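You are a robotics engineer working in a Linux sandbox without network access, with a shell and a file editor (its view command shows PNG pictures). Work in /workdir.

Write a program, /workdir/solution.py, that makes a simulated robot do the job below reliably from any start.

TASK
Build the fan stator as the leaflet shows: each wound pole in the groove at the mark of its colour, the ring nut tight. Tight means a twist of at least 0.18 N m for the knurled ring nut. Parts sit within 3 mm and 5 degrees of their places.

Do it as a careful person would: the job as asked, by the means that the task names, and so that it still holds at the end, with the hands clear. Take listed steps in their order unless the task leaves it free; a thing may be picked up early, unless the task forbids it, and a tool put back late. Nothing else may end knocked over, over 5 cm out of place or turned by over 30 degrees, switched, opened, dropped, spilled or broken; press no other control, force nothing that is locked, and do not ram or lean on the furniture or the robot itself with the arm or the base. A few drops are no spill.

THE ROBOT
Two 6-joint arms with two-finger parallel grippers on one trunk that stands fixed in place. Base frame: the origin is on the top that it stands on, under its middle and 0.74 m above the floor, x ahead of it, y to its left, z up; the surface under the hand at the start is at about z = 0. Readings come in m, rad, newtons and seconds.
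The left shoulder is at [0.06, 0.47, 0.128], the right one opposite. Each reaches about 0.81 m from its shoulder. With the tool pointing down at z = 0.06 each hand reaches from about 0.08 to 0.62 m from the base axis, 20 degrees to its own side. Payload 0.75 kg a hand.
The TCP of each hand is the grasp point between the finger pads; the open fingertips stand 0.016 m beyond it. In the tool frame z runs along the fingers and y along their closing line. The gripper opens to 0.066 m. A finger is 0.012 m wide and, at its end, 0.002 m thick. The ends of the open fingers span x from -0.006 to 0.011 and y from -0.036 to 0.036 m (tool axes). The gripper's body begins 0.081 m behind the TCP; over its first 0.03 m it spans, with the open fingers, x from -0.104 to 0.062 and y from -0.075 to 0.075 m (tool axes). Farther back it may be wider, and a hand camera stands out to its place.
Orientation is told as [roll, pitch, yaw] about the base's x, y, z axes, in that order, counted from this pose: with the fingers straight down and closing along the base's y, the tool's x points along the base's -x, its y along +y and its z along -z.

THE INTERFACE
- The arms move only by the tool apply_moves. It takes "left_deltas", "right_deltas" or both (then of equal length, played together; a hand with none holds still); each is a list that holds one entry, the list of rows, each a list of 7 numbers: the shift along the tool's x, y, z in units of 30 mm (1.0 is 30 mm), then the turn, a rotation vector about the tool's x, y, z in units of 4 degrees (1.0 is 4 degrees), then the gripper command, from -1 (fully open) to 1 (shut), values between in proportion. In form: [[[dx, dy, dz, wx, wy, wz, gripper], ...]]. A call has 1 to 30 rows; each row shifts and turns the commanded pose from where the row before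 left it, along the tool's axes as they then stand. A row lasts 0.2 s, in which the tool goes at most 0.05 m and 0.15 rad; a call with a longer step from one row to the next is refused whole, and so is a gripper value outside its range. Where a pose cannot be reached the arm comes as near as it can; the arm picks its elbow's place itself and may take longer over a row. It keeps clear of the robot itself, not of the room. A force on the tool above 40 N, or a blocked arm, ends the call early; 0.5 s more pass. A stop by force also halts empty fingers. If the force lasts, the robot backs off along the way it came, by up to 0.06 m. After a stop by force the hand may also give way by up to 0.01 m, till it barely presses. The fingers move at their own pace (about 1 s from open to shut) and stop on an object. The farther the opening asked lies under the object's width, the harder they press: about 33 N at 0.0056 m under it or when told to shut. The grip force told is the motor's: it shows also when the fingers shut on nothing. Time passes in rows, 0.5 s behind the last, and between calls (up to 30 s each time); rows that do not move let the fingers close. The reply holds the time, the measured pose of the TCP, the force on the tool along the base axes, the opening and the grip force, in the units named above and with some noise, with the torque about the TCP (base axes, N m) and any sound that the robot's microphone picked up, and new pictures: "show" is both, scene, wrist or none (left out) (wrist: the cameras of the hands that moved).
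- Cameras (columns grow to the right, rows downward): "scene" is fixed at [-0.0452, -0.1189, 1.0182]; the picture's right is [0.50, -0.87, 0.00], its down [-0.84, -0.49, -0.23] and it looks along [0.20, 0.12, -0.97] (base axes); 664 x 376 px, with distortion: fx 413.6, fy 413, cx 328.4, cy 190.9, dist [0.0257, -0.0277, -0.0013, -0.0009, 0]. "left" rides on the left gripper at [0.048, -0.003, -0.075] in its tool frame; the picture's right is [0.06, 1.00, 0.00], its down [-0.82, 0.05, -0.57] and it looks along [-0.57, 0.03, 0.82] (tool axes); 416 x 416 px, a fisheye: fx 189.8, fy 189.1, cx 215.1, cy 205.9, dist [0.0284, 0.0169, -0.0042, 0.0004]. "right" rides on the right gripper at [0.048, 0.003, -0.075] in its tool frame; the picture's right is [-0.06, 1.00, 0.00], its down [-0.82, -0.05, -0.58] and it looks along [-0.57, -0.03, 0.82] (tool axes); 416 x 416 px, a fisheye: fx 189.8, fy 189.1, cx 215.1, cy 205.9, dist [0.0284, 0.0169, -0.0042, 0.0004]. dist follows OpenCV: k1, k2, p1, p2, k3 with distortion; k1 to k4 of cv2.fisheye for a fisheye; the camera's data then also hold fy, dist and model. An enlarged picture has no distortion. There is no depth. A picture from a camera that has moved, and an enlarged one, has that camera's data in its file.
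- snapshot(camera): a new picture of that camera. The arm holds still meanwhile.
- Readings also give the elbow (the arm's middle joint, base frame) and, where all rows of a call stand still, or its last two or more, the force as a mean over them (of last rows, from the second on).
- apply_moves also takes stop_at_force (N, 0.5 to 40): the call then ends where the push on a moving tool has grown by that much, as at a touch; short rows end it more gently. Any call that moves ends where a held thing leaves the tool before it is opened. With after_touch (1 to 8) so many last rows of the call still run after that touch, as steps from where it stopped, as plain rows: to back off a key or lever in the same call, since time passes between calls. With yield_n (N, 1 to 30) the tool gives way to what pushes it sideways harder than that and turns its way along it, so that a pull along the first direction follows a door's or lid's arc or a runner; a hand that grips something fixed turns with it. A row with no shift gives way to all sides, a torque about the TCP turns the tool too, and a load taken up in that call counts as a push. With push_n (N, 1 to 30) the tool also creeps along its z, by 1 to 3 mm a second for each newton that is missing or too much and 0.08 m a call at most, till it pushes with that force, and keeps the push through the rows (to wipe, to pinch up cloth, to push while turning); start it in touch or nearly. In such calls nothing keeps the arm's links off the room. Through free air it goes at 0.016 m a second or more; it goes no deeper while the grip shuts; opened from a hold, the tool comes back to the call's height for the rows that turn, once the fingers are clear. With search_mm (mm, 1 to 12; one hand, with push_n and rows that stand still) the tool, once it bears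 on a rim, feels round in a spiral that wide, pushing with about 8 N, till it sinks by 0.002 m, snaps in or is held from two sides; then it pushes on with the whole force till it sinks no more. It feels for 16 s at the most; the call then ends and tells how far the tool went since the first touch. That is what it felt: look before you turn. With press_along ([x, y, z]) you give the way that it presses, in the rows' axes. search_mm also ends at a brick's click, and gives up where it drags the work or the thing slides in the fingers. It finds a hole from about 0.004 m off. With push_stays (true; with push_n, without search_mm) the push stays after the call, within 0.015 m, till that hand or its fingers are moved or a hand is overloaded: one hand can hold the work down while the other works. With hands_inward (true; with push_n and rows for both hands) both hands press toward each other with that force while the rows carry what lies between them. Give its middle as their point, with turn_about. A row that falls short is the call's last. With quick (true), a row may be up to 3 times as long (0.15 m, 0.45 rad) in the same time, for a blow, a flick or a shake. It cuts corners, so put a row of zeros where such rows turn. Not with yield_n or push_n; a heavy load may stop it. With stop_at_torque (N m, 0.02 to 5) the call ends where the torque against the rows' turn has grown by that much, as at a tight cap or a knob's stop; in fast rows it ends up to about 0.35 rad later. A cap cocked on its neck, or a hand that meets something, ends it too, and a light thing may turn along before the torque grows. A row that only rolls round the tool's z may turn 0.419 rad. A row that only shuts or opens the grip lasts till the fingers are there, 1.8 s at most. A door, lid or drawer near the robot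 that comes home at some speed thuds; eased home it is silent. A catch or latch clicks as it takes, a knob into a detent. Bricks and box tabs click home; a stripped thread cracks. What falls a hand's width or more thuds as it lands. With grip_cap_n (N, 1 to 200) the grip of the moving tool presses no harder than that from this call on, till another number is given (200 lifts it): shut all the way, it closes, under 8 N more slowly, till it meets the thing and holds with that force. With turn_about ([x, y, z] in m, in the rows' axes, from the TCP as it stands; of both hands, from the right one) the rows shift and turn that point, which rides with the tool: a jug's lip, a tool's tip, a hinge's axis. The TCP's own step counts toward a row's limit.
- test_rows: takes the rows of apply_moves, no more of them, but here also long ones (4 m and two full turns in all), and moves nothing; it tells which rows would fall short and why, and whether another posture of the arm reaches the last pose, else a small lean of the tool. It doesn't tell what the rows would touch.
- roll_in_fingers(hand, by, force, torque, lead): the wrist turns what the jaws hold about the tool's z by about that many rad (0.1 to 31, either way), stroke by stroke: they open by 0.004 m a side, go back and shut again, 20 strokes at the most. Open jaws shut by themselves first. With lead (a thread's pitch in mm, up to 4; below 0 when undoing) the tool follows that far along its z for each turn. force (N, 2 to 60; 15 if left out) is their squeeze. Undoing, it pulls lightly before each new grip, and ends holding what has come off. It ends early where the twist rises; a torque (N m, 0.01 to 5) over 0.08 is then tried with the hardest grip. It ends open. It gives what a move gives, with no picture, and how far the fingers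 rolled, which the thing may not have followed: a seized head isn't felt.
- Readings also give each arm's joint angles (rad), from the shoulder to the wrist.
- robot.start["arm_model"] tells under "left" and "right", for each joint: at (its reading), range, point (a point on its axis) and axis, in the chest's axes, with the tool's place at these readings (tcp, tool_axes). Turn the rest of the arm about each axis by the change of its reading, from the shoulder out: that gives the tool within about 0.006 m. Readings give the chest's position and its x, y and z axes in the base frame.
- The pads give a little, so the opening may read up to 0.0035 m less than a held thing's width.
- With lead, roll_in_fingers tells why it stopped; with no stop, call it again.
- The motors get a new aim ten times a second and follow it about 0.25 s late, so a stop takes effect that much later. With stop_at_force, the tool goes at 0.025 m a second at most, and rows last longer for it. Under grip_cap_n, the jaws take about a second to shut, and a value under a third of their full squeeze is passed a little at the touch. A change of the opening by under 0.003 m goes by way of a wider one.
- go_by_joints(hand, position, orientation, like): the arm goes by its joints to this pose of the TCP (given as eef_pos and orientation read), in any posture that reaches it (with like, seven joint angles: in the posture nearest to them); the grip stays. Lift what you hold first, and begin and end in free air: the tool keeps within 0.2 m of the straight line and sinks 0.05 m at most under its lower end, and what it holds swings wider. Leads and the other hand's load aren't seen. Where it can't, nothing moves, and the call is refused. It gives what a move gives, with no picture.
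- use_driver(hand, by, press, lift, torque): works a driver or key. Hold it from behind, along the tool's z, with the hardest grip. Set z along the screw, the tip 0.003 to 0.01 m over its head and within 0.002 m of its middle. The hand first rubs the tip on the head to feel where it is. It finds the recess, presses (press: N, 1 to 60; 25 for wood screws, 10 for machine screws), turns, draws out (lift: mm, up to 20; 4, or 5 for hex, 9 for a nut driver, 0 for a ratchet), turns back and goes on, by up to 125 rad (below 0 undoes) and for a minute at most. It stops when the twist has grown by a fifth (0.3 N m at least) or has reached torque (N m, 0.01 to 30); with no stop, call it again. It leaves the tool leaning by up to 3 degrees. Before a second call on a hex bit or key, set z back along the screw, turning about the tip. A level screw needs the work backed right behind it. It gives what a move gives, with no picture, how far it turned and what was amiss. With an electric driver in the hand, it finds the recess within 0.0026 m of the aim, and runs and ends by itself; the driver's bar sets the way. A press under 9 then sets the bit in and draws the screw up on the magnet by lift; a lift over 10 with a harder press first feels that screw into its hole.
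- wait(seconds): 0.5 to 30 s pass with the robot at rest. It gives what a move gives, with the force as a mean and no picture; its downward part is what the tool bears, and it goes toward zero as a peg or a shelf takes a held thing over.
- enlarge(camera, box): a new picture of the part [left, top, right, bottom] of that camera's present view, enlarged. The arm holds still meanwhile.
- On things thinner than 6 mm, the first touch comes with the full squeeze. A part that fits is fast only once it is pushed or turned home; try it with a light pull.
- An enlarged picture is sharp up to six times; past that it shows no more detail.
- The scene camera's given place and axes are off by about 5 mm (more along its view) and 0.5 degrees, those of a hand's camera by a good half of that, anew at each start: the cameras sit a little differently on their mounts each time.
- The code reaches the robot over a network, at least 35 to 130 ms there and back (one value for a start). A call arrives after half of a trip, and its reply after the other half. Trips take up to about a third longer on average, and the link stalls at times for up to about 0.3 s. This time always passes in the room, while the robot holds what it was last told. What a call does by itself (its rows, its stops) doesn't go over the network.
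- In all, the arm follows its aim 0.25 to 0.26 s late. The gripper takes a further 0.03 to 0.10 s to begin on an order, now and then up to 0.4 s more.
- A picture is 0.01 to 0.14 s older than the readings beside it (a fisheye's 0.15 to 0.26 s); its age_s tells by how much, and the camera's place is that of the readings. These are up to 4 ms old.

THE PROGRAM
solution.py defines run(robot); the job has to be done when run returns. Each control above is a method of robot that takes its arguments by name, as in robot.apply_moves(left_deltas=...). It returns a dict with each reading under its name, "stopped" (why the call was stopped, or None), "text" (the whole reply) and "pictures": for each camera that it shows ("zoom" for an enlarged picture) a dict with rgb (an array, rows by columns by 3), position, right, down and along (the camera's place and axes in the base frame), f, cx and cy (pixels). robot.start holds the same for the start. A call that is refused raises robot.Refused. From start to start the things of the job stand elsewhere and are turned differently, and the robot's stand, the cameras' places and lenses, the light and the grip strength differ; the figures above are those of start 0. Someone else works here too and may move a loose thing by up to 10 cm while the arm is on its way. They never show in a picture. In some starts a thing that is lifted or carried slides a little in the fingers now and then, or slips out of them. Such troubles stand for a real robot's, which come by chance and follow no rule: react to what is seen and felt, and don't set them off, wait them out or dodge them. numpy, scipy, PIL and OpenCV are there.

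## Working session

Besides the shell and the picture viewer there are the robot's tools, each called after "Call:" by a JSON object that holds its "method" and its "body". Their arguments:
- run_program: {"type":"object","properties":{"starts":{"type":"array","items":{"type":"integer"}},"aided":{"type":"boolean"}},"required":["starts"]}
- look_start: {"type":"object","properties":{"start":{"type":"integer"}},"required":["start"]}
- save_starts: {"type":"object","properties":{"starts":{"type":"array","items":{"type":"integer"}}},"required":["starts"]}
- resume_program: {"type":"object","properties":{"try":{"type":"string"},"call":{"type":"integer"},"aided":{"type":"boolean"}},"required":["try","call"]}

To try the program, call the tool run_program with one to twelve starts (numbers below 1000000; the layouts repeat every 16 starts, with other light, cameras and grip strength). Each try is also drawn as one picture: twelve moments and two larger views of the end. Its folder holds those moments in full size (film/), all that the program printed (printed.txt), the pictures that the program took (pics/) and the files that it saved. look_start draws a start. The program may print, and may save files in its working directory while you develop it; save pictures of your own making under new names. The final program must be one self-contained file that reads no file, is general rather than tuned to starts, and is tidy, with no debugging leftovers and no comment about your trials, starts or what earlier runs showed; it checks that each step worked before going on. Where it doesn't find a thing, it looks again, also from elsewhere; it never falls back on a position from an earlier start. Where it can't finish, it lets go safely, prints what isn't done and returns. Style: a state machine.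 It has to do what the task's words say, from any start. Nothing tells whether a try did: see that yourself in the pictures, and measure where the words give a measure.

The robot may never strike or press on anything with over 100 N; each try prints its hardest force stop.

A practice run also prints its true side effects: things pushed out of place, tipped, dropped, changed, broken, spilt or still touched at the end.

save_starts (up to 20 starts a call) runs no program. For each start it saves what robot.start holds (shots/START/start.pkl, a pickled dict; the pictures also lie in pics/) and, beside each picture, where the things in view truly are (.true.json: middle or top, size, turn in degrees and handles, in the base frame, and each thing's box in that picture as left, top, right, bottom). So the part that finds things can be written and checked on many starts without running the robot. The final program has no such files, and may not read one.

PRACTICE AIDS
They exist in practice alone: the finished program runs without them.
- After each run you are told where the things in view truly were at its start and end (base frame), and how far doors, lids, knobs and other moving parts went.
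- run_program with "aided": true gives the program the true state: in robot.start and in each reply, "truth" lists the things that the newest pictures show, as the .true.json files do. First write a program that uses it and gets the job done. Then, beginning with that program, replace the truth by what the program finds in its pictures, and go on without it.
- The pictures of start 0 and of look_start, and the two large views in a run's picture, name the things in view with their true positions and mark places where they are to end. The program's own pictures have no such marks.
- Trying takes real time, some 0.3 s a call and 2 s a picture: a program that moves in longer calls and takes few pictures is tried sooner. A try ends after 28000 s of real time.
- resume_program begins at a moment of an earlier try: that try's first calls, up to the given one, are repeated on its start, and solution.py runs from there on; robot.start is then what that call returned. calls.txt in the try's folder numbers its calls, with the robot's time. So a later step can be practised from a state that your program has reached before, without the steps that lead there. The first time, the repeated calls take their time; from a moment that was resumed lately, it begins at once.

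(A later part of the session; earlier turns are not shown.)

```bash
cd /workdir; awk '/^\[30[3-9] /{f=1} /^\[334 /{f=0} f' runs/027_start12/log.txt | grep -v "STATE\|route" | cut -c1-210;  awk '/^\[352 /{f=1} /^\[366 /{f=0} f' runs/027_start12/log.txt | grep -v "STATE\|route" | cut -c1-210; grep -c "PLAN" runs/027_start*/log.txt
```

```text
[304 t412]   load red pole True [0.37 0.35] [146.0 66.0 77.0] up [0.00 -0.00 1.00] true-err [2 3 -2] tilt 0 hold [46.6 -0.2 31.8] [0.00 0.00 -1.00] 
[306 t414]   track hub True 0.55 [272.6 -8.2 -2.6]
[307 t414]   load red pole True [0.32 0.31 0.32 0.32 0.28 0.23 0.27 0.12 0.16 0.13] [233.1 -9.9 103.3] up [-0.00 0.00 1.00] true-err [1 2 -2] tilt 0 hold [46.6 -0.3 31.8] [0.00 0.00 -1.00] cpu 1.2
[309 t418]   track hub True 0.51 [272.0 -7.9 -0.0]
[310 t418]   load red pole True [0.29 0.30 0.30 0.28 0.29 0.27 0.24 0.11 0.20 0.13] [233.2 -6.8 69.0] up [-0.00 -0.00 1.00] true-err [1 2 -2] tilt 0 hold [46.6 -0.3 31.8] [0.00 0.00 -1.00] 
[310 t418]   MISFIT 1.3 28.6 0.5 [-0.8 -0.6] [-0.0 -0.0 -0.5]
[313 t425]   land err [1.0 -0.9 2.0] bias [2 3 -8 -0 3 6]
[314 t425]   track hub True 0.50 [271.8 -8.1 0.3]
[315 t425]   load red pole True [0.32 0.32 0.33 0.25 0.31 0.24 0.24 0.12 0.19 0.12] [232.9 -8.4 74.4] up [-0.00 0.00 1.00] true-err [1 3 -2] tilt 0 hold [46.6 -0.3 31.8] [0.00 0.00 -1.00] cpu 1.2
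[315 t425]   MISFIT 1.2 33.6 0.3 [-0.6 0.6] [0.2 0.1 0.1]
[317 t432]   play left {'push_n': 3.5} [] tool [224.2 -7.2 47.7] op 0.0112 T 0.05
[319 t432]   track hub True 0.54 [272.0 -7.9 -0.2]
[320 t432]   load red pole False [0.17 0.20 0.22 0.19 0.18 0.12 0.15 0.14 0.19 0.10] [231.2 -7.6 38.6] up [-0.00 0.01 1.00] true-err [1 2 -2] tilt 0 hold [46.6 -0.3 31.8] [0.00 0.00 -1.00] cpu 1.4
[322 t437]   load red pole True [0.33 0.31] [231.9 -8.0 91.3] up [-0.00 -0.00 1.00] true-err [1 2 -2] tilt 0 hold [46.7 -0.3 31.8] [0.00 -0.00 -1.00] 
[324 t440]   load red pole True [0.38 0.37] [145.9 66.1 82.5] up [0.00 -0.00 1.00] true-err [3 3 -2] tilt 0 hold [46.6 -0.3 31.8] [0.00 -0.00 -1.00] 
[327 t444]   play left {'push_n': 3} [] tool [141.1 70.7 30.7] op 0.0112 T -0.02
[332 t449]   examine left red pole OK 0.95 [146 67 20] ('up', [0.00 -0.00 1.00], 'low', [-2.2]) true-err [2 4 -3] tilt 0 cpu 0.7
[333 t449]   PLAN ('0.0', 'left', 'red pole', [146 67 20], 'up', [0.0 -0.0 1.0], 'z', [0.0 0.0 -1.0], 'y', [0 1 0], [47 0 32], 'op 26', 'seat') cpu 0.1
[335 t452]   examine left red pole OK 0.96 [146 67 20] ('up', [0.00 -0.00 1.00], 'low', [-2.5]) true-err [2 4 -3] tilt 0 cpu 0.5
[338 t454]   track red pole True 0.42 [146.5 67.2 19.5] up [0.00 -0.00 1.00] true-err [3 4 -4] tilt 0
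[339 t456]   close_in err [0.3 0.0 -0.4] [-0.2 0.2 0.2]
[340 t457]   play left {'grip_cap_n': 200} [] tool [140.3 71.0 29.9] op 0.0112 T 0.0
[342 t459]   load red pole True [0.37 0.39] [145.3 67.8 75.1] up [-0.01 -0.01 1.00] true-err [2 4 -3] tilt 0 hold [47.6 -0.2 32.4] [0.01 0.00 -1.00] 
[344 t462]   track hub True 0.58 [272.8 -8.8 -4.1]
[345 t462]   load red pole True [0.30 0.32 0.34 0.33 0.18 0.14 0.20 0.11 0.19 0.12] [232.1 -7.9 101.9] up [-0.00 0.01 1.00] true-err [1 2 -2] tilt 1 hold [47.6 -0.3 32.4] [0.01 0.00 -1.00] cpu 1.6
[347 t466]   track hub True 0.53 [272.2 -8.2 -0.7]
[348 t466]   load red pole True [0.27 0.30 0.31 0.29 0.24 0.29 0.24 0.09 0.22 0.11] [233.9 -9.1 70.2] up [-0.00 0.00 1.00] true-err [2 2 -2] tilt 1 hold [47.7 -0.3 32.4] [0.01 0.00 -1.00] cpu 1.2
[348 t466]   MISFIT 2.3 30.5 0.3 [-1.4 1.3] [0.3 0.1 -0.2]
[352 t474]   track hub True 0.54 [272.0 -7.9 0.4]
[353 t474]   load red pole True [0.30 0.31 0.31 0.22 0.24 0.33 0.26 0.11 0.22 0.12] [232.0 -6.8 72.7] up [-0.00 -0.01 1.00] true-err [1 2 -2] tilt 1 hold [47.7 -0.3 32.4] [0.01 0.00 -1.00] 
[353 t474]   MISFIT 0.7 31.8 0.4 [0.5 -0.7] [-0.3 0.2 0.2]
[355 t480]   play left {'push_n': 3.5} [] tool [223.0 -6.9 47.7] op 0.0112 T 0.09
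[357 t480]   track hub True 0.57 [272.0 -7.8 -0.3]
[358 t480]   load red pole False [0.15 0.25 0.21 0.22 0.15 0.21 0.22 0.13 0.21 0.11] [231.0 -7.7 38.0] up [-0.01 0.01 1.00] true-err [1 2 -3] tilt 0 hold [47.7 -0.3 32.4] [0.01 0.00 -1.00] 
[360 t484]   load red pole True [0.32 0.35 0.32 0.35 0.21 0.15 0.26 0.10 0.21 0.11] [230.8 -7.5 90.7] up [-0.00 -0.01 1.00] true-err [1 3 -3] tilt 0 hold [47.7 -0.2 32.4] [0.01 0.00 -1.00] 
[363 t494]   load red pole True [0.32 0.44] [145.6 66.4 82.0] up [0.01 -0.00 1.00] true-err [4 3 -1] tilt 0 hold [48.2 -0.3 31.3] [0.00 0.01 -1.00] 
[366 t498]   play left {'push_n': 3} [] tool [150.4 74.0 30.6] op 0.0112 T 0.02
[371 t503]   examine left red pole OK 0.91 [146 67 21] ('up', [0.01 -0.01 1.00], 'low', [-1.6]) true-err [4 4 -2] tilt 0 cpu 0.5
[372 t503]   PLAN ('0.0', 'left', 'red pole', [146 67 21], 'up', [0.0 -0.0 1.0], 'z', [0.0 0.0 -1.0], 'y', [0 1 0], [47 0 32], 'op 26', 'seat') cpu 0.1
[374 t505]   examine left red pole OK 0.91 [146 67 21] ('up', [0.01 -0.01 1.00], 'low', [-2.1]) true-err [4 4 -2] tilt 0 cpu 0.6
[377 t508]   track red pole True 0.41 [145.6 67.1 20.5] up [0.01 -0.01 1.00] true-err [4 4 -3] tilt 0
[378 t510]   close_in err [-0.8 -1.1 -0.4] [0.3 0.0 0.0]
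[379 t511]   play left {'grip_cap_n': 200} [] tool [150.9 74.0 30.5] op 0.0112 T -0.05
[381 t513]   load red pole True [0.40 0.41] [146.8 67.4 78.1] up [0.01 0.00 1.00] true-err [3 3 -2] tilt 0 hold [48.3 -0.1 32.0] [0.00 -0.01 -1.00] 
[384 t521]   track hub True 0.58 [271.9 -8.6 -0.5]
[385 t521]   load red pole True [0.28 0.31 0.31 0.33 0.21 0.15 0.24 0.09 0.23 0.11] [232.4 -7.9 102.2] up [-0.00 -0.00 1.00] true-err [1 2 -2] tilt 0 hold [48.2 -0.1 32.0] [0.00 -0.01 -1.00] cpu 1.3
[387 t524]   track hub True 0.51 [272.4 -8.0 -0.3]
[388 t524]   load red pole True [0.28 0.31 0.31 0.32 0.27 0.31 0.22 0.09 0.21 0.11] [233.4 -7.8 72.9] up [-0.00 0.01 1.00] true-err [1 2 -1] tilt 0 hold [48.2 -0.1 32.0] [0.00 -0.01 -1.00] cpu 1.1
[388 t524]   MISFIT 1.3 32.8 0.6 [-0.8 0.6] [0.5 0.2 -0.2]
[392 t532]   track hub True 0.53 [271.8 -7.8 -0.1]
[393 t532]   load red pole True [0.28 0.28 0.29 0.30 0.20 0.19 0.22 0.10 0.19 0.11] [233.2 -7.0 72.7] up [0.00 -0.00 1.00] true-err [1 3 -2] tilt 1 hold [48.2 -0.1 32.0] [0.00 -0.01 -1.00] 
[393 t532]   MISFIT 1.3 32.2 0.2 [-0.9 -0.3] [-0.1 -0.1 0.2]
[397 t540]   track hub True 0.51 [271.9 -8.0 0.2]
[398 t540]   load red pole True [0.14 0.36 0.30 0.16 0.29 0.20 0.19 0.10 0.16 0.10] [231.9 -6.9 71.2] up [0.04 -0.00 1.00] true-err [1 2 -2] tilt 2 hold [48.3 -0.1 34.6] [-0.04 -0.01 -1.00] cpu 1.2
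[398 t540]   MISFIT 1.0 29.7 2.4 [1.3 -0.5] [-0.3 -2.4 -0.1]
[402 t548]   track hub True 0.49 [271.9 -7.9 0.3]
[403 t548]   load red pole True [0.34 0.35] [231.9 -8.3 74.2] up [-0.01 0.00 1.00] true-err [2 3 -2] tilt 1 hold [48.3 -0.0 34.6] [-0.04 -0.01 -1.00] 
[403 t548]   MISFIT 1.0 33.5 0.4 [0.3 1.0] [0.3 0.3 -0.1]
[405 t554]   play left {'push_n': 3.5} [] tool [223.8 -7.2 50.4] op 0.0112 T -0.02
[407 t554]   track hub True 0.53 [271.9 -7.9 0.1]
[408 t554]   load red pole True [0.21 0.25 0.25 0.24 0.23 0.11 0.23 0.10 0.19 0.07] [232.2 -7.5 40.1] up [0.00 0.01 1.00] true-err [1 3 -2] tilt 0 hold [48.3 0.0 34.6] [-0.04 -0.01 -1.00] cpu 1.2
[408 t554]   MISFIT 0.5 -0.6 0.8 [0.2 0.4] [0.8 0.1 -0.2]
[412 t560]   track hub True 0.57 [271.7 -8.7 0.5]
[413 t560]   track red pole True 0.37 [232.3 -8.4 38.4] up [0.00 0.00 1.00] true-err [1 2 -3] tilt 0
[413 t560]   MISFIT 0.6 -2.6 0.5 [-0.1 0.3] [-0.0 -0.3 0.4]
[414 t560]   examine left red pole OK 0.95 [232 -8 37] ('up', [0.00 0.00 1.00], 'low', [14.9]) true-err [1 2 -4] tilt 0 cpu 0.6
[415 t560]   PLAN ('0.0', 'left', 'red pole', [232 -8 37], 'up', [0.0 0.0 1.0], 'z', [0.0 0.0 -1.0], 'y', [0 1 0], [47 0 32], 'op 26', 'seat') cpu 0.1
[417 t563]   examine left red pole OK 0.94 [233 -8 45] ('up', [0.10 -0.01 1.00], 'low', [21.2]) true-err [2 2 4] tilt 0 cpu 0.6
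[420 t565]   track red pole True 0.36 [232.2 -8.2 37.7] up [-0.00 0.01 1.00] true-err [1 2 -3] tilt 0
[421 t568]   close_in err [1.0 0.4 -0.3] [0.1 -0.1 -0.1]
[422 t569]   play left {'grip_cap_n': 200} [] tool [225.4 -8.1 48.1] op 0.0112 T 0.06
[424 t571]   load red pole True [0.29 0.32 0.33 0.31 0.18 0.11 0.29 0.12 0.22 0.10] [232.4 -9.1 92.6] up [0.00 -0.01 1.00] true-err [1 2 -2] tilt 1 hold [45.9 -0.2 32.2] [-0.00 0.01 -1.00] cpu 1.2
[426 t574]   track hub True 0.57 [271.6 -8.6 0.1]
[427 t574]   load red pole True [0.32 0.32 0.31 0.31 0.21 0.15 0.19 0.10 0.22 0.13] [230.6 -7.6 95.2] up [0.00 -0.01 1.00] true-err [1 2 -2] tilt 1 hold [45.9 -0.2 32.1] [-0.00 0.01 -1.00] cpu 1.2
[429 t576]   track hub True 0.52 [272.0 -7.7 -0.4]
[430 t576]   load red pole True [0.30 0.29 0.30 0.30 0.17 0.28 0.25 0.09 0.20 0.13] [230.9 -8.7 78.0] up [-0.00 0.00 1.00] true-err [1 2 -1] tilt 0 hold [45.9 -0.2 32.1] [-0.00 0.01 -1.00] cpu 1.1
[430 t576]   MISFIT 2.3 37.9 0.3 [1.5 2.0] [0.2 0.1 -0.0]
[433 t582]   track hub True 0.50 [271.7 -7.9 0.2]
[434 t582]   load red pole True [0.31 0.29 0.27 0.25 0.22 0.25 0.23 0.12 0.22 0.10] [232.0 -6.5 72.5] up [-0.00 0.00 1.00] true-err [1 3 -3] tilt 0 hold [45.9 -0.2 32.1] [-0.00 0.01 -1.00] cpu 1.0
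[434 t582]   MISFIT 0.5 31.7 0.2 [0.2 -0.5] [0.1 0.1 -0.1]
[436 t588]   play left {'push_n': 3.5} [] tool [224.7 -6.9 54.0] op 0.0112 T -0.01
[438 t589]   track hub True 0.52 [271.8 -8.0 -0.2]
[439 t589]   load red pole True [0.20 0.19 0.21 0.19 0.18 0.17 0.20 0.13 0.19 0.11] [230.9 -7.3 44.1] up [0.00 0.01 1.00] true-err [1 3 -2] tilt 1 hold [45.9 -0.2 32.1] [-0.00 0.01 -1.00] cpu 1.1
[439 t589]   MISFIT 1.1 3.7 0.6 [1.5 0.1] [0.6 0.0 -0.0]
[440 t593]   play left {'push_n': 5} [] tool [226.1 -7.7 47.7] op 0.0115 T 0.14
[442 t594]   track hub True 0.54 [272.2 -7.8 -0.3]
[443 t594]   load red pole False [0.16 0.21 0.22 0.19 0.16 0.14 0.23 0.14 0.21 0.12] [232.3 -8.2 38.3] up [-0.00 0.02 1.00] true-err [1 2 -3] tilt 1 hold [45.9 -0.2 32.1] [-0.00 0.01 -1.00] cpu 1.1
[445 t598]   load red pole True [0.29 0.31 0.31 0.32 0.25 0.14 0.25 0.10 0.19 0.09] [231.0 -6.6 89.4] up [0.01 0.00 1.00] true-err [1 2 -3] tilt 0 hold [45.9 -0.2 32.1] [-0.00 0.01 -1.00] 
[447 t605]   load red pole True [0.37 0.46] [145.6 68.5 81.1] up [-0.00 0.01 1.00] true-err [4 4 -2] tilt 1 hold [46.1 -0.1 32.2] [-0.00 0.01 -1.00] 
[450 t609]   play left {'push_n': 3} [] tool [152.8 65.4 31.6] op 0.0112 T -0.03
[455 t615]   examine left red pole OK 1.00 [145 65 21] ('up', [0.01 0.01 1.00], 'low', [-1.8]) true-err [4 3 -2] tilt 0 cpu 0.4
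[456 t615]   PLAN ('0.0', 'left', 'red pole', [145 65 21], 'up', [0.0 0.0 1.0], 'z', [0.0 0.0 -1.0], 'y', [0 1 0], [47 0 32], 'op 26', 'seat') cpu 0.1
[458 t617]   examine left red pole OK 1.00 [145 65 21] ('up', [0.01 0.01 1.00], 'low', [-2.0]) true-err [4 3 -2] tilt 0 cpu 0.5
[461 t619]   track red pole True 0.46 [144.8 64.8 20.4] up [0.01 0.00 1.00] true-err [4 3 -3] tilt 0
[462 t622]   close_in err [0.1 -1.5 -0.6] [0.1 -0.1 -0.1]
[463 t623]   play left {'grip_cap_n': 200} [] tool [152.0 63.6 30.1] op 0.0112 T -0.01
[465 t625]   load red pole True [0.46 0.46] [144.5 63.3 77.4] up [0.01 0.01 1.00] true-err [3 3 -2] tilt 1 hold [47.3 -0.3 31.6] [0.00 -0.00 -1.00] 
[467 t631]   track hub True 0.57 [272.5 -8.4 -0.9]
[468 t631]   load red pole True [0.29 0.33 0.31 0.34 0.16 0.18 0.22 0.10 0.20 0.13] [233.7 -7.9 104.1] up [-0.00 0.00 1.00] true-err [2 2 -2] tilt 0 hold [47.2 -0.3 31.6] [0.00 -0.00 -1.00] 
[470 t634]   track hub True 0.50 [271.8 -7.5 -0.8]
[471 t634]   load red pole True [0.26 0.34 0.30 0.29 0.19 0.34 0.23 0.07 0.21 0.12] [233.0 -7.0 70.8] up [-0.00 -0.01 1.00] true-err [1 3 -2] tilt 0 hold [47.0 -0.3 32.0] [0.00 0.00 -1.00] cpu 1.1
[471 t634]   MISFIT 1.3 31.1 0.3 [-0.9 0.0] [-0.3 0.0 -0.1]
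[473 t637]   track hub True 0.51 [272.1 -8.2 0.2]
[474 t637]   load red pole True [0.33 0.33 0.33 0.24 0.20 0.32 0.24 0.10 0.18 0.10] [231.6 -6.8 71.0] up [-0.00 -0.01 1.00] true-err [2 2 -2] tilt 0 hold [47.0 -0.3 32.0] [0.00 0.00 -1.00] 
[474 t637]   MISFIT 0.8 30.3 0.5 [0.8 -0.7] [-0.5 0.1 -0.1]
[476 t643]   play left {'push_n': 3.5} [] tool [224.0 -7.5 48.0] op 0.0112 T 0.04
[478 t644]   track hub True 0.53 [272.0 -8.0 -0.2]
[479 t644]   load red pole False [0.12 0.22 0.20 0.22 0.23 0.16 0.22 0.13 0.22 0.11] [231.3 -8.1 38.7] up [-0.00 0.01 1.00] true-err [1 2 -2] tilt 0 hold [47.0 -0.3 32.0] [0.00 0.00 -1.00] 
[481 t647]   load red pole True [0.33 0.36] [230.3 -8.1 90.3] up [0.01 0.00 1.00] true-err [1 2 -2] tilt 0 hold [47.0 -0.2 32.0] [0.00 0.00 -1.00] 
[483 t650]   load red pole True [0.37 0.37] [145.4 66.8 79.9] up [0.00 -0.01 1.00] true-err [2 3 -2] tilt 1 hold [47.0 -0.2 32.0] [0.00 0.00 -1.00] 
[484 t650]   examine no view yellow pole [294 108 31]
[484 t650]   track yellow pole False 0.37 [293.5 108.3 31.3] up [0.01 -0.00 1.00] true-err [5 2 0] tilt 0
[486 t654]   play left {'push_n': 3} [] tool [140.9 62.9 32.1] op 0.0112 T 0.0
[491 t660]   examine left red pole OK 1.00 [148 66 21] ('up', [0.00 0.00 1.00], 'low', [-1.9]) true-err [3 3 -2] tilt 0 cpu 0.4
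[492 t660]   PLAN ('0.0', 'left', 'red pole', [148 66 21], 'up', [0.0 0.0 1.0], 'z', [0.0 0.0 -1.0], 'y', [0 1 0], [47 0 32], 'op 26', 'seat') cpu 0.1
[494 t662]   examine left red pole OK 0.99 [147 66 20] ('up', [0.00 0.00 1.00], 'low', [-2.3]) true-err [2 3 -3] tilt 0 cpu 0.5
[497 t664]   track red pole True 0.45 [147.6 66.1 19.5] up [-0.00 0.00 1.00] true-err [3 3 -3] tilt 0
[498 t666]   close_in err [-1.5 -0.2 -0.3] [-0.3 0.0 0.2]
[499 t667]   play left {'grip_cap_n': 200} [] tool [139.6 61.7 29.9] op 0.0115 T 0.0
[501 t670]   load red pole True [0.36 0.38] [148.0 68.1 78.0] up [-0.01 -0.00 1.00] true-err [2 3 -2] tilt 0 hold [49.2 -0.2 32.1] [0.00 0.00 -1.00] 
[503 t672]   track hub True 0.54 [272.3 -9.2 -0.7]
[504 t672]   load red pole True [0.32 0.33 0.34 0.33 0.15 0.25 0.27 0.08 0.21 0.10] [232.6 -6.9 103.0] up [-0.01 0.01 1.00] true-err [1 2 -2] tilt 1 hold [49.2 -0.3 32.1] [0.00 0.00 -1.00] 
[506 t675]   track hub True 0.51 [271.8 -7.4 -2.1]
[507 t675]   load red pole True [0.28 0.27 0.32 0.30 0.20 0.27 0.25 0.06 0.19 0.10] [233.0 -8.5 71.5] up [0.00 0.01 1.00] true-err [1 2 -1] tilt 1 hold [49.2 -0.3 32.1] [0.00 0.00 -1.00] cpu 1.7
[507 t675]   MISFIT 2.1 32.9 0.5 [-0.6 1.8] [0.5 0.1 0.1]
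[511 t684]   track hub True 0.53 [271.6 -8.0 -0.2]
[512 t684]   load red pole True [0.28 0.29 0.31 0.24 0.16 0.28 0.26 0.08 0.21 0.10] [231.7 -6.0 68.9] up [0.01 -0.01 1.00] true-err [1 2 -2] tilt 1 hold [49.2 -0.3 32.1] [0.00 0.00 -1.00] cpu 1.2
[512 t684]   MISFIT 1.6 28.4 0.5 [0.6 -1.6] [-0.4 -0.3 0.1]
[516 t692]   track hub True 0.52 [271.7 -8.1 -0.0]
[517 t692]   load red pole True [0.31 0.32 0.32 0.22 0.33 0.30 0.24 0.04 0.17 0.10] [231.2 -7.3 73.1] up [0.00 0.00 1.00] true-err [1 3 -2] tilt 0 hold [49.2 -0.3 32.1] [0.00 0.00 -1.00] cpu 1.2
[517 t692]   MISFIT 0.7 32.5 0.2 [1.1 -0.3] [0.2 0.1 -0.1]
[519 t698]   play left {'push_n': 3.5} [] tool [220.3 -8.9 67.4] op 0.0115 T 0.01
[521 t698]   track hub True 0.54 [271.7 -7.9 -0.1]
[522 t698]   load red pole True [0.22 0.30 0.30 0.30 0.20 0.29 0.24 0.08 0.18 0.10] [229.7 -9.1 58.7] up [-0.01 -0.00 1.00] true-err [2 3 -2] tilt 1 hold [49.3 -0.3 31.8] [0.02 0.01 -1.00] cpu 1.5
[522 t698]   MISFIT 2.6 18.4 1.0 [2.3 1.8] [0.1 1.0 -0.1]
[523 t718]   play left {'push_n': 4, 'search_mm': 3} ['the left tool went since the first touch: [-0.0019, -0.0048, -0.0036]'] tool [219.3 -17.3 63.7] op 0.0115 T 0.08
[525 t719]   track hub True 0.50 [271.7 -8.1 -0.2]
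[526 t719]   load red pole True [0.10 0.39 0.40 0.39 0.16 0.32 0.12 0.14 0.19 0.07] [230.1 -17.6 55.8] up [-0.21 0.04 0.98] true-err [1 2 -2] tilt 12 hold [48.7 -0.2 32.7] [0.19 -0.00 -0.98] cpu 1.7
[526 t719]   MISFIT 10.2 19.2 12.4 [-1.3 10.0] [1.9 12.1 1.9]
[531 t727]   track hub True 0.50 [272.5 -8.2 -0.7]
[532 t727]   load red pole True [0.38 0.39] [233.6 -8.2 73.4] up [0.00 0.00 1.00] true-err [2 2 -2] tilt 0 hold [48.7 -0.3 32.7] [0.19 -0.00 -0.98] 
[532 t727]   MISFIT 1.2 33.5 0.1 [-0.6 0.7] [0.1 -0.1 0.0]
[534 t730]   track hub True 0.51 [272.0 -8.0 -0.2]
[535 t730]   load red pole True [0.38 0.40] [232.4 -7.8 72.4] up [0.00 -0.00 1.00] true-err [1 2 -2] tilt 0 hold [48.7 -0.3 32.7] [0.19 -0.00 -0.98] 
[535 t730]   MISFIT 0.6 31.9 0.4 [0.2 0.6] [-0.1 -0.2 0.3]
[537 t735]   play left {'push_n': 3.5} [] tool [222.0 -6.9 49.1] op 0.0112 T 0.01
[539 t736]   track hub True 0.52 [272.1 -8.0 -0.6]
[540 t736]   load red pole True [0.27 0.27 0.30 0.29 0.31 0.27 0.09 0.10 0.12 0.06] [231.0 -7.6 38.5] up [0.00 0.00 1.00] true-err [1 2 -3] tilt 0 hold [48.7 -0.3 32.7] [0.19 -0.00 -0.98] 
[540 t736]   MISFIT 1.3 -1.4 0.2 [1.6 0.5] [-0.1 -0.0 -0.1]
[544 t741]   track hub True 0.53 [271.9 -8.4 0.3]
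[545 t741]   track red pole False 0.19 [232.4 -7.6 40.9] up [0.00 0.00 1.00] true-err [2 2 -0] tilt 0
[546 t741]   examine left red pole OK 0.84 [231 -7 37] ('up', [0.01 -0.00 1.00], 'low', [14.4]) true-err [1 3 -4] tilt 0 cpu 0.5
[547 t741]   PLAN ('0.0', 'left', 'red pole', [231 -7 37], 'up', [0.0 -0.0 1.0], 'z', [0.0 0.0 -1.0], 'y', [0 1 0], [47 0 32], 'op 26', 'seat') cpu 0.1
[549 t744]   examine left red pole OK 0.90 [232 -8 39] ('up', [0.00 0.00 1.00], 'low', [16.8]) true-err [2 2 -2] tilt 0 cpu 0.5
[552 t746]   track red pole True 0.38 [231.3 -7.3 37.2] up [0.00 0.00 1.00] true-err [1 3 -4] tilt 0
[554 t749]   close_in err [-0.5 -0.7 -1.0] [0.1 0.2 0.1]
[555 t750]   play left {'grip_cap_n': 200} [] tool [223.1 -6.5 48.4] op 0.0112 T 0.07
[557 t752]   load red pole True [0.31 0.35 0.32 0.35 0.14 0.11 0.23 0.07 0.20 0.12] [230.3 -6.0 92.1] up [-0.00 -0.00 1.00] true-err [1 2 -2] tilt 0 hold [47.6 -0.3 33.0] [0.01 -0.01 -1.00] cpu 1.1
[559 t755]   track hub True 0.60 [272.1 -8.5 0.9]
[560 t755]   load red pole True [0.33 0.30 0.30 0.32 0.12 0.07 0.21 0.11 0.21 0.11] [230.2 -6.7 100.5] up [0.00 0.00 1.00] true-err [1 2 -5] tilt 1 hold [47.6 -0.3 33.0] [0.01 -0.01 -1.00] 
[562 t757]   track hub True 0.52 [272.1 -8.0 -0.1]
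[563 t757]   load red pole True [0.30 0.30 0.30 0.26 0.16 0.30 0.25 0.09 0.18 0.11] [233.4 -8.5 75.3] up [-0.00 0.01 1.00] true-err [1 3 -3] tilt 1 hold [47.6 -0.2 33.0] [0.01 -0.01 -1.00] 
[563 t757]   MISFIT 1.7 34.9 0.5 [-0.8 1.1] [0.4 0.3 0.1]
[567 t765]   track hub True 0.50 [272.0 -8.1 0.2]
[568 t765]   load red pole True [0.28 0.32 0.29 0.31 0.15 0.32 0.25 0.09 0.20 0.09] [233.5 -7.5 73.2] up [0.00 0.00 1.00] true-err [2 2 -2] tilt 1 hold [47.6 -0.2 33.0] [0.01 -0.01 -1.00] cpu 1.1
[568 t765]   MISFIT 1.4 32.4 0.2 [-1.0 -0.0] [0.2 0.1 0.0]
[571 t771]   track hub True 0.51 [271.7 -8.1 -0.1]
[572 t771]   load red pole True [0.29 0.32 0.31 0.22 0.14 0.30 0.27 0.10 0.23 0.10] [231.8 -7.2 72.9] up [0.01 -0.00 1.00] true-err [2 3 -2] tilt 1 hold [47.6 -0.2 33.0] [0.01 -0.01 -1.00] cpu 1.2
[572 t771]   MISFIT 0.3 32.4 0.2 [0.6 -0.3] [-0.1 -0.2 -0.0]
[574 t777]   play left {'push_n': 3.5} [] tool [222.9 -7.5 48.4] op 0.0112 T 0.06
[576 t778]   track hub True 0.54 [271.9 -7.9 -0.2]
[577 t778]   load red pole False [0.18 0.21 0.20 0.16 0.16 0.12 0.18 0.11 0.16 0.09] [230.8 -7.8 38.2] up [-0.00 0.00 1.00] true-err [1 2 -3] tilt 0 hold [47.6 -0.2 33.0] [0.01 -0.01 -1.00] cpu 1.4
[579 t782]   load red pole True [0.26 0.33 0.32 0.33 0.16 0.15 0.24 0.09 0.18 0.10] [231.7 -8.2 90.9] up [0.00 -0.02 1.00] true-err [1 2 -2] tilt 1 hold [47.7 -0.3 32.4] [0.00 0.00 -1.00] 
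[580 t784]   play left {'push_n': 3} [] tool [224.3 -11.2 96.7] op 0.0112 T -0.02
[582 t787]   play left {'push_n': 3} [] tool [224.7 -13.5 90.2] op 0.0112 T 0.0
[587 t796] PRINT Not done, because the red pole could not be put down. Still to fit: red pole, yellow pole, yellow pole, yellow pole, blue pole, blue pole, blue pole, connection ring, ring nut - the nut is not 
[587 t796] END real 799
[352 t474]   track hub True 0.54 [272.0 -7.9 0.4]
[353 t474]   load red pole True [0.30 0.31 0.31 0.22 0.24 0.33 0.26 0.11 0.22 0.12] [232.0 -6.8 72.7] up [-0.00 -0.01 1.00] true-err [1 2 -2] tilt 1 hold [47.7 -0.3 32.4] [0.01 0.00 -1.00] 
[353 t474]   MISFIT 0.7 31.8 0.4 [0.5 -0.7] [-0.3 0.2 0.2]
[355 t480]   play left {'push_n': 3.5} [] tool [223.0 -6.9 47.7] op 0.0112 T 0.09
[357 t480]   track hub True 0.57 [272.0 -7.8 -0.3]
[358 t480]   load red pole False [0.15 0.25 0.21 0.22 0.15 0.21 0.22 0.13 0.21 0.11] [231.0 -7.7 38.0] up [-0.01 0.01 1.00] true-err [1 2 -3] tilt 0 hold [47.7 -0.3 32.4] [0.01 0.00 -1.00] 
[360 t484]   load red pole True [0.32 0.35 0.32 0.35 0.21 0.15 0.26 0.10 0.21 0.11] [230.8 -7.5 90.7] up [-0.00 -0.01 1.00] true-err [1 3 -3] tilt 0 hold [47.7 -0.2 32.4] [0.01 0.00 -1.00] 
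[363 t494]   load red pole True [0.32 0.44] [145.6 66.4 82.0] up [0.01 -0.00 1.00] true-err [4 3 -1] tilt 0 hold [48.2 -0.3 31.3] [0.00 0.01 -1.00] 
runs/027_start1/log.txt:17
runs/027_start11/log.txt:10
runs/027_start12/log.txt:13
runs/027_start5/log.txt:15
runs/027_start6/log.txt:21
runs/027_start8/log.txt:8
```

```bash
cd /workdir && ls -la . src dev && wc -l src/*.py
```

```text
.:
total 40
drwxr-xr-x  8 agent agent 4096 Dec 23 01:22 .
drwxr-xr-x 22 root  root  4096 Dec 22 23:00 ..
drwxr-xr-x  3 agent agent 4096 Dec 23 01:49 dev
drwxr-xr-x  2 agent agent 4096 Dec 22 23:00 pics
drwxr-xr-x 49 agent agent 4096 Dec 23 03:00 runs
drwxr-xr-x 18 agent agent 4096 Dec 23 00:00 shots
-rw-r--r--  1 agent agent  111 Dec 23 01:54 solution.py
drwxr-xr-x  2 agent agent 4096 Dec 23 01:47 src
drwxr-xr-x  3 agent agent 4096 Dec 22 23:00 start0

dev:
total 11016
drwxr-xr-x 3 agent agent     4096 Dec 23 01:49 .
drwxr-xr-x 8 agent agent     4096 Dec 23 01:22 ..
drwxr-xr-x 2 agent agent     4096 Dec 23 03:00 __pycache__
-rw-r--r-- 1 agent agent      908 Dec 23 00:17 an1.py
-rw-r--r-- 1 agent agent     6568 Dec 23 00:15 base.py
-rw-r--r-- 1 agent agent     2260 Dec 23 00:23 cal1.py
-rw-r--r-- 1 agent agent     1779 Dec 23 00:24 cal2.py
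-rw-r--r-- 1 agent agent      577 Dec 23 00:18 col1.py
-rw-r--r-- 1 agent agent      985 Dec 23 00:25 col2.py
-rw-r--r-- 1 agent agent     1005 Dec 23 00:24 data1.py
-rw-r--r-- 1 agent agent     1145 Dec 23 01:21 drawlay.py
-rw-r--r-- 1 agent agent     7764 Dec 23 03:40 drive.py
-rw-r--r-- 1 agent agent      379 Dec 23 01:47 ed.py
-rw-r--r-- 1 agent agent     4229 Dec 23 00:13 fit.py
-rw-r--r-- 1 agent agent     2536 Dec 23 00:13 fithub.py
-rw-r--r-- 1 agent agent     1217 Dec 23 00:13 fithub2.py
-rw-r--r-- 1 agent agent     3367 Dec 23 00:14 fitpole.py
-rw-r--r-- 1 agent agent     1156 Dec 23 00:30 harness.py
-rw-r--r-- 1 agent agent     1044 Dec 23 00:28 k1.py
-rw-r--r-- 1 agent agent     1645 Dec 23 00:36 k2.py
-rw-r--r-- 1 agent agent      744 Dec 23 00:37 k3.py
-rw-r--r-- 1 agent agent      416 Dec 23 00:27 layouts.py
-rw-r--r-- 1 agent agent      857 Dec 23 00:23 lib.py
-rw-r--r-- 1 agent agent     1424 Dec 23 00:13 m1.py
-rw-r--r-- 1 agent agent      834 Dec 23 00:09 mont.py
-rw-r--r-- 1 agent agent     1286 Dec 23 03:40 off.py
-rw-r--r-- 1 agent agent     1308 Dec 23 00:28 plot.py
-rw-r--r-- 1 agent agent      904 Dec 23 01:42 show.py
-rw-r--r-- 1 agent agent 11082748 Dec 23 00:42 state_x1.pkl
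-rw-r--r-- 1 agent agent      458 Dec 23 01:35 t1.py
-rw-r--r-- 1 agent agent      787 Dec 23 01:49 t_mast.py
-rw-r--r-- 1 agent agent     1303 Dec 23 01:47 t_plan.py
-rw-r--r-- 1 agent agent      837 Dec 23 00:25 t_pole.py
-rw-r--r-- 1 agent agent      962 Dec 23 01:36 t_round.py
-rw-r--r-- 1 agent agent      961 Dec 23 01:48 t_why.py
-rw-r--r-- 1 agent agent      891 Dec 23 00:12 walls.py
-rw-r--r-- 1 agent agent     3661 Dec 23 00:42 x1.py
-rw-r--r-- 1 agent agent      985 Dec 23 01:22 x10.py
-rw-r--r-- 1 agent agent     2163 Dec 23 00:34 x2.py
-rw-r--r-- 1 agent agent     1313 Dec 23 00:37 x3.py
-rw-r--r-- 1 agent agent      784 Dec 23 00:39 x4.py
-rw-r--r-- 1 agent agent     1766 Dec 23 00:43 x5.py
-rw-r--r-- 1 agent agent      998 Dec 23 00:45 x6.py
-rw-r--r-- 1 agent agent     1989 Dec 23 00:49 x7.py
-rw-r--r-- 1 agent agent     3385 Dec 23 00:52 x8.py
-rw-r--r-- 1 agent agent     1185 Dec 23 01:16 x9.py

src:
total 132
drwxr-xr-x 2 agent agent  4096 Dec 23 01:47 .
drwxr-xr-x 8 agent agent  4096 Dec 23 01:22 ..
-rw-r--r-- 1 agent agent  1967 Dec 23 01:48 a_geometry.py
-rw-r--r-- 1 agent agent  8437 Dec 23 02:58 b_shapes.py
-rw-r--r-- 1 agent agent 11548 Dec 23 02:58 c_camera.py
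-rw-r--r-- 1 agent agent  9114 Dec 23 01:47 d_finders.py
-rw-r--r-- 1 agent agent 12560 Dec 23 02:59 e_arm.py
-rw-r--r-- 1 agent agent  1535 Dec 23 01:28 f_calibration.py
-rw-r--r-- 1 agent agent 11278 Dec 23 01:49 g_bench.py
-rw-r--r-- 1 agent agent 10122 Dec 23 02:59 h_lookout.py
-rw-r--r-- 1 agent agent 12510 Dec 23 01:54 i_planner.py
-rw-r--r-- 1 agent agent 23511 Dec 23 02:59 m_job.py
    80 src/a_geometry.py
   165 src/b_shapes.py
   212 src/c_camera.py
   163 src/d_finders.py
   241 src/e_arm.py
    32 src/f_calibration.py
   216 src/g_bench.py
   194 src/h_lookout.py
   213 src/i_planner.py
   507 src/m_job.py
  2023 total
```

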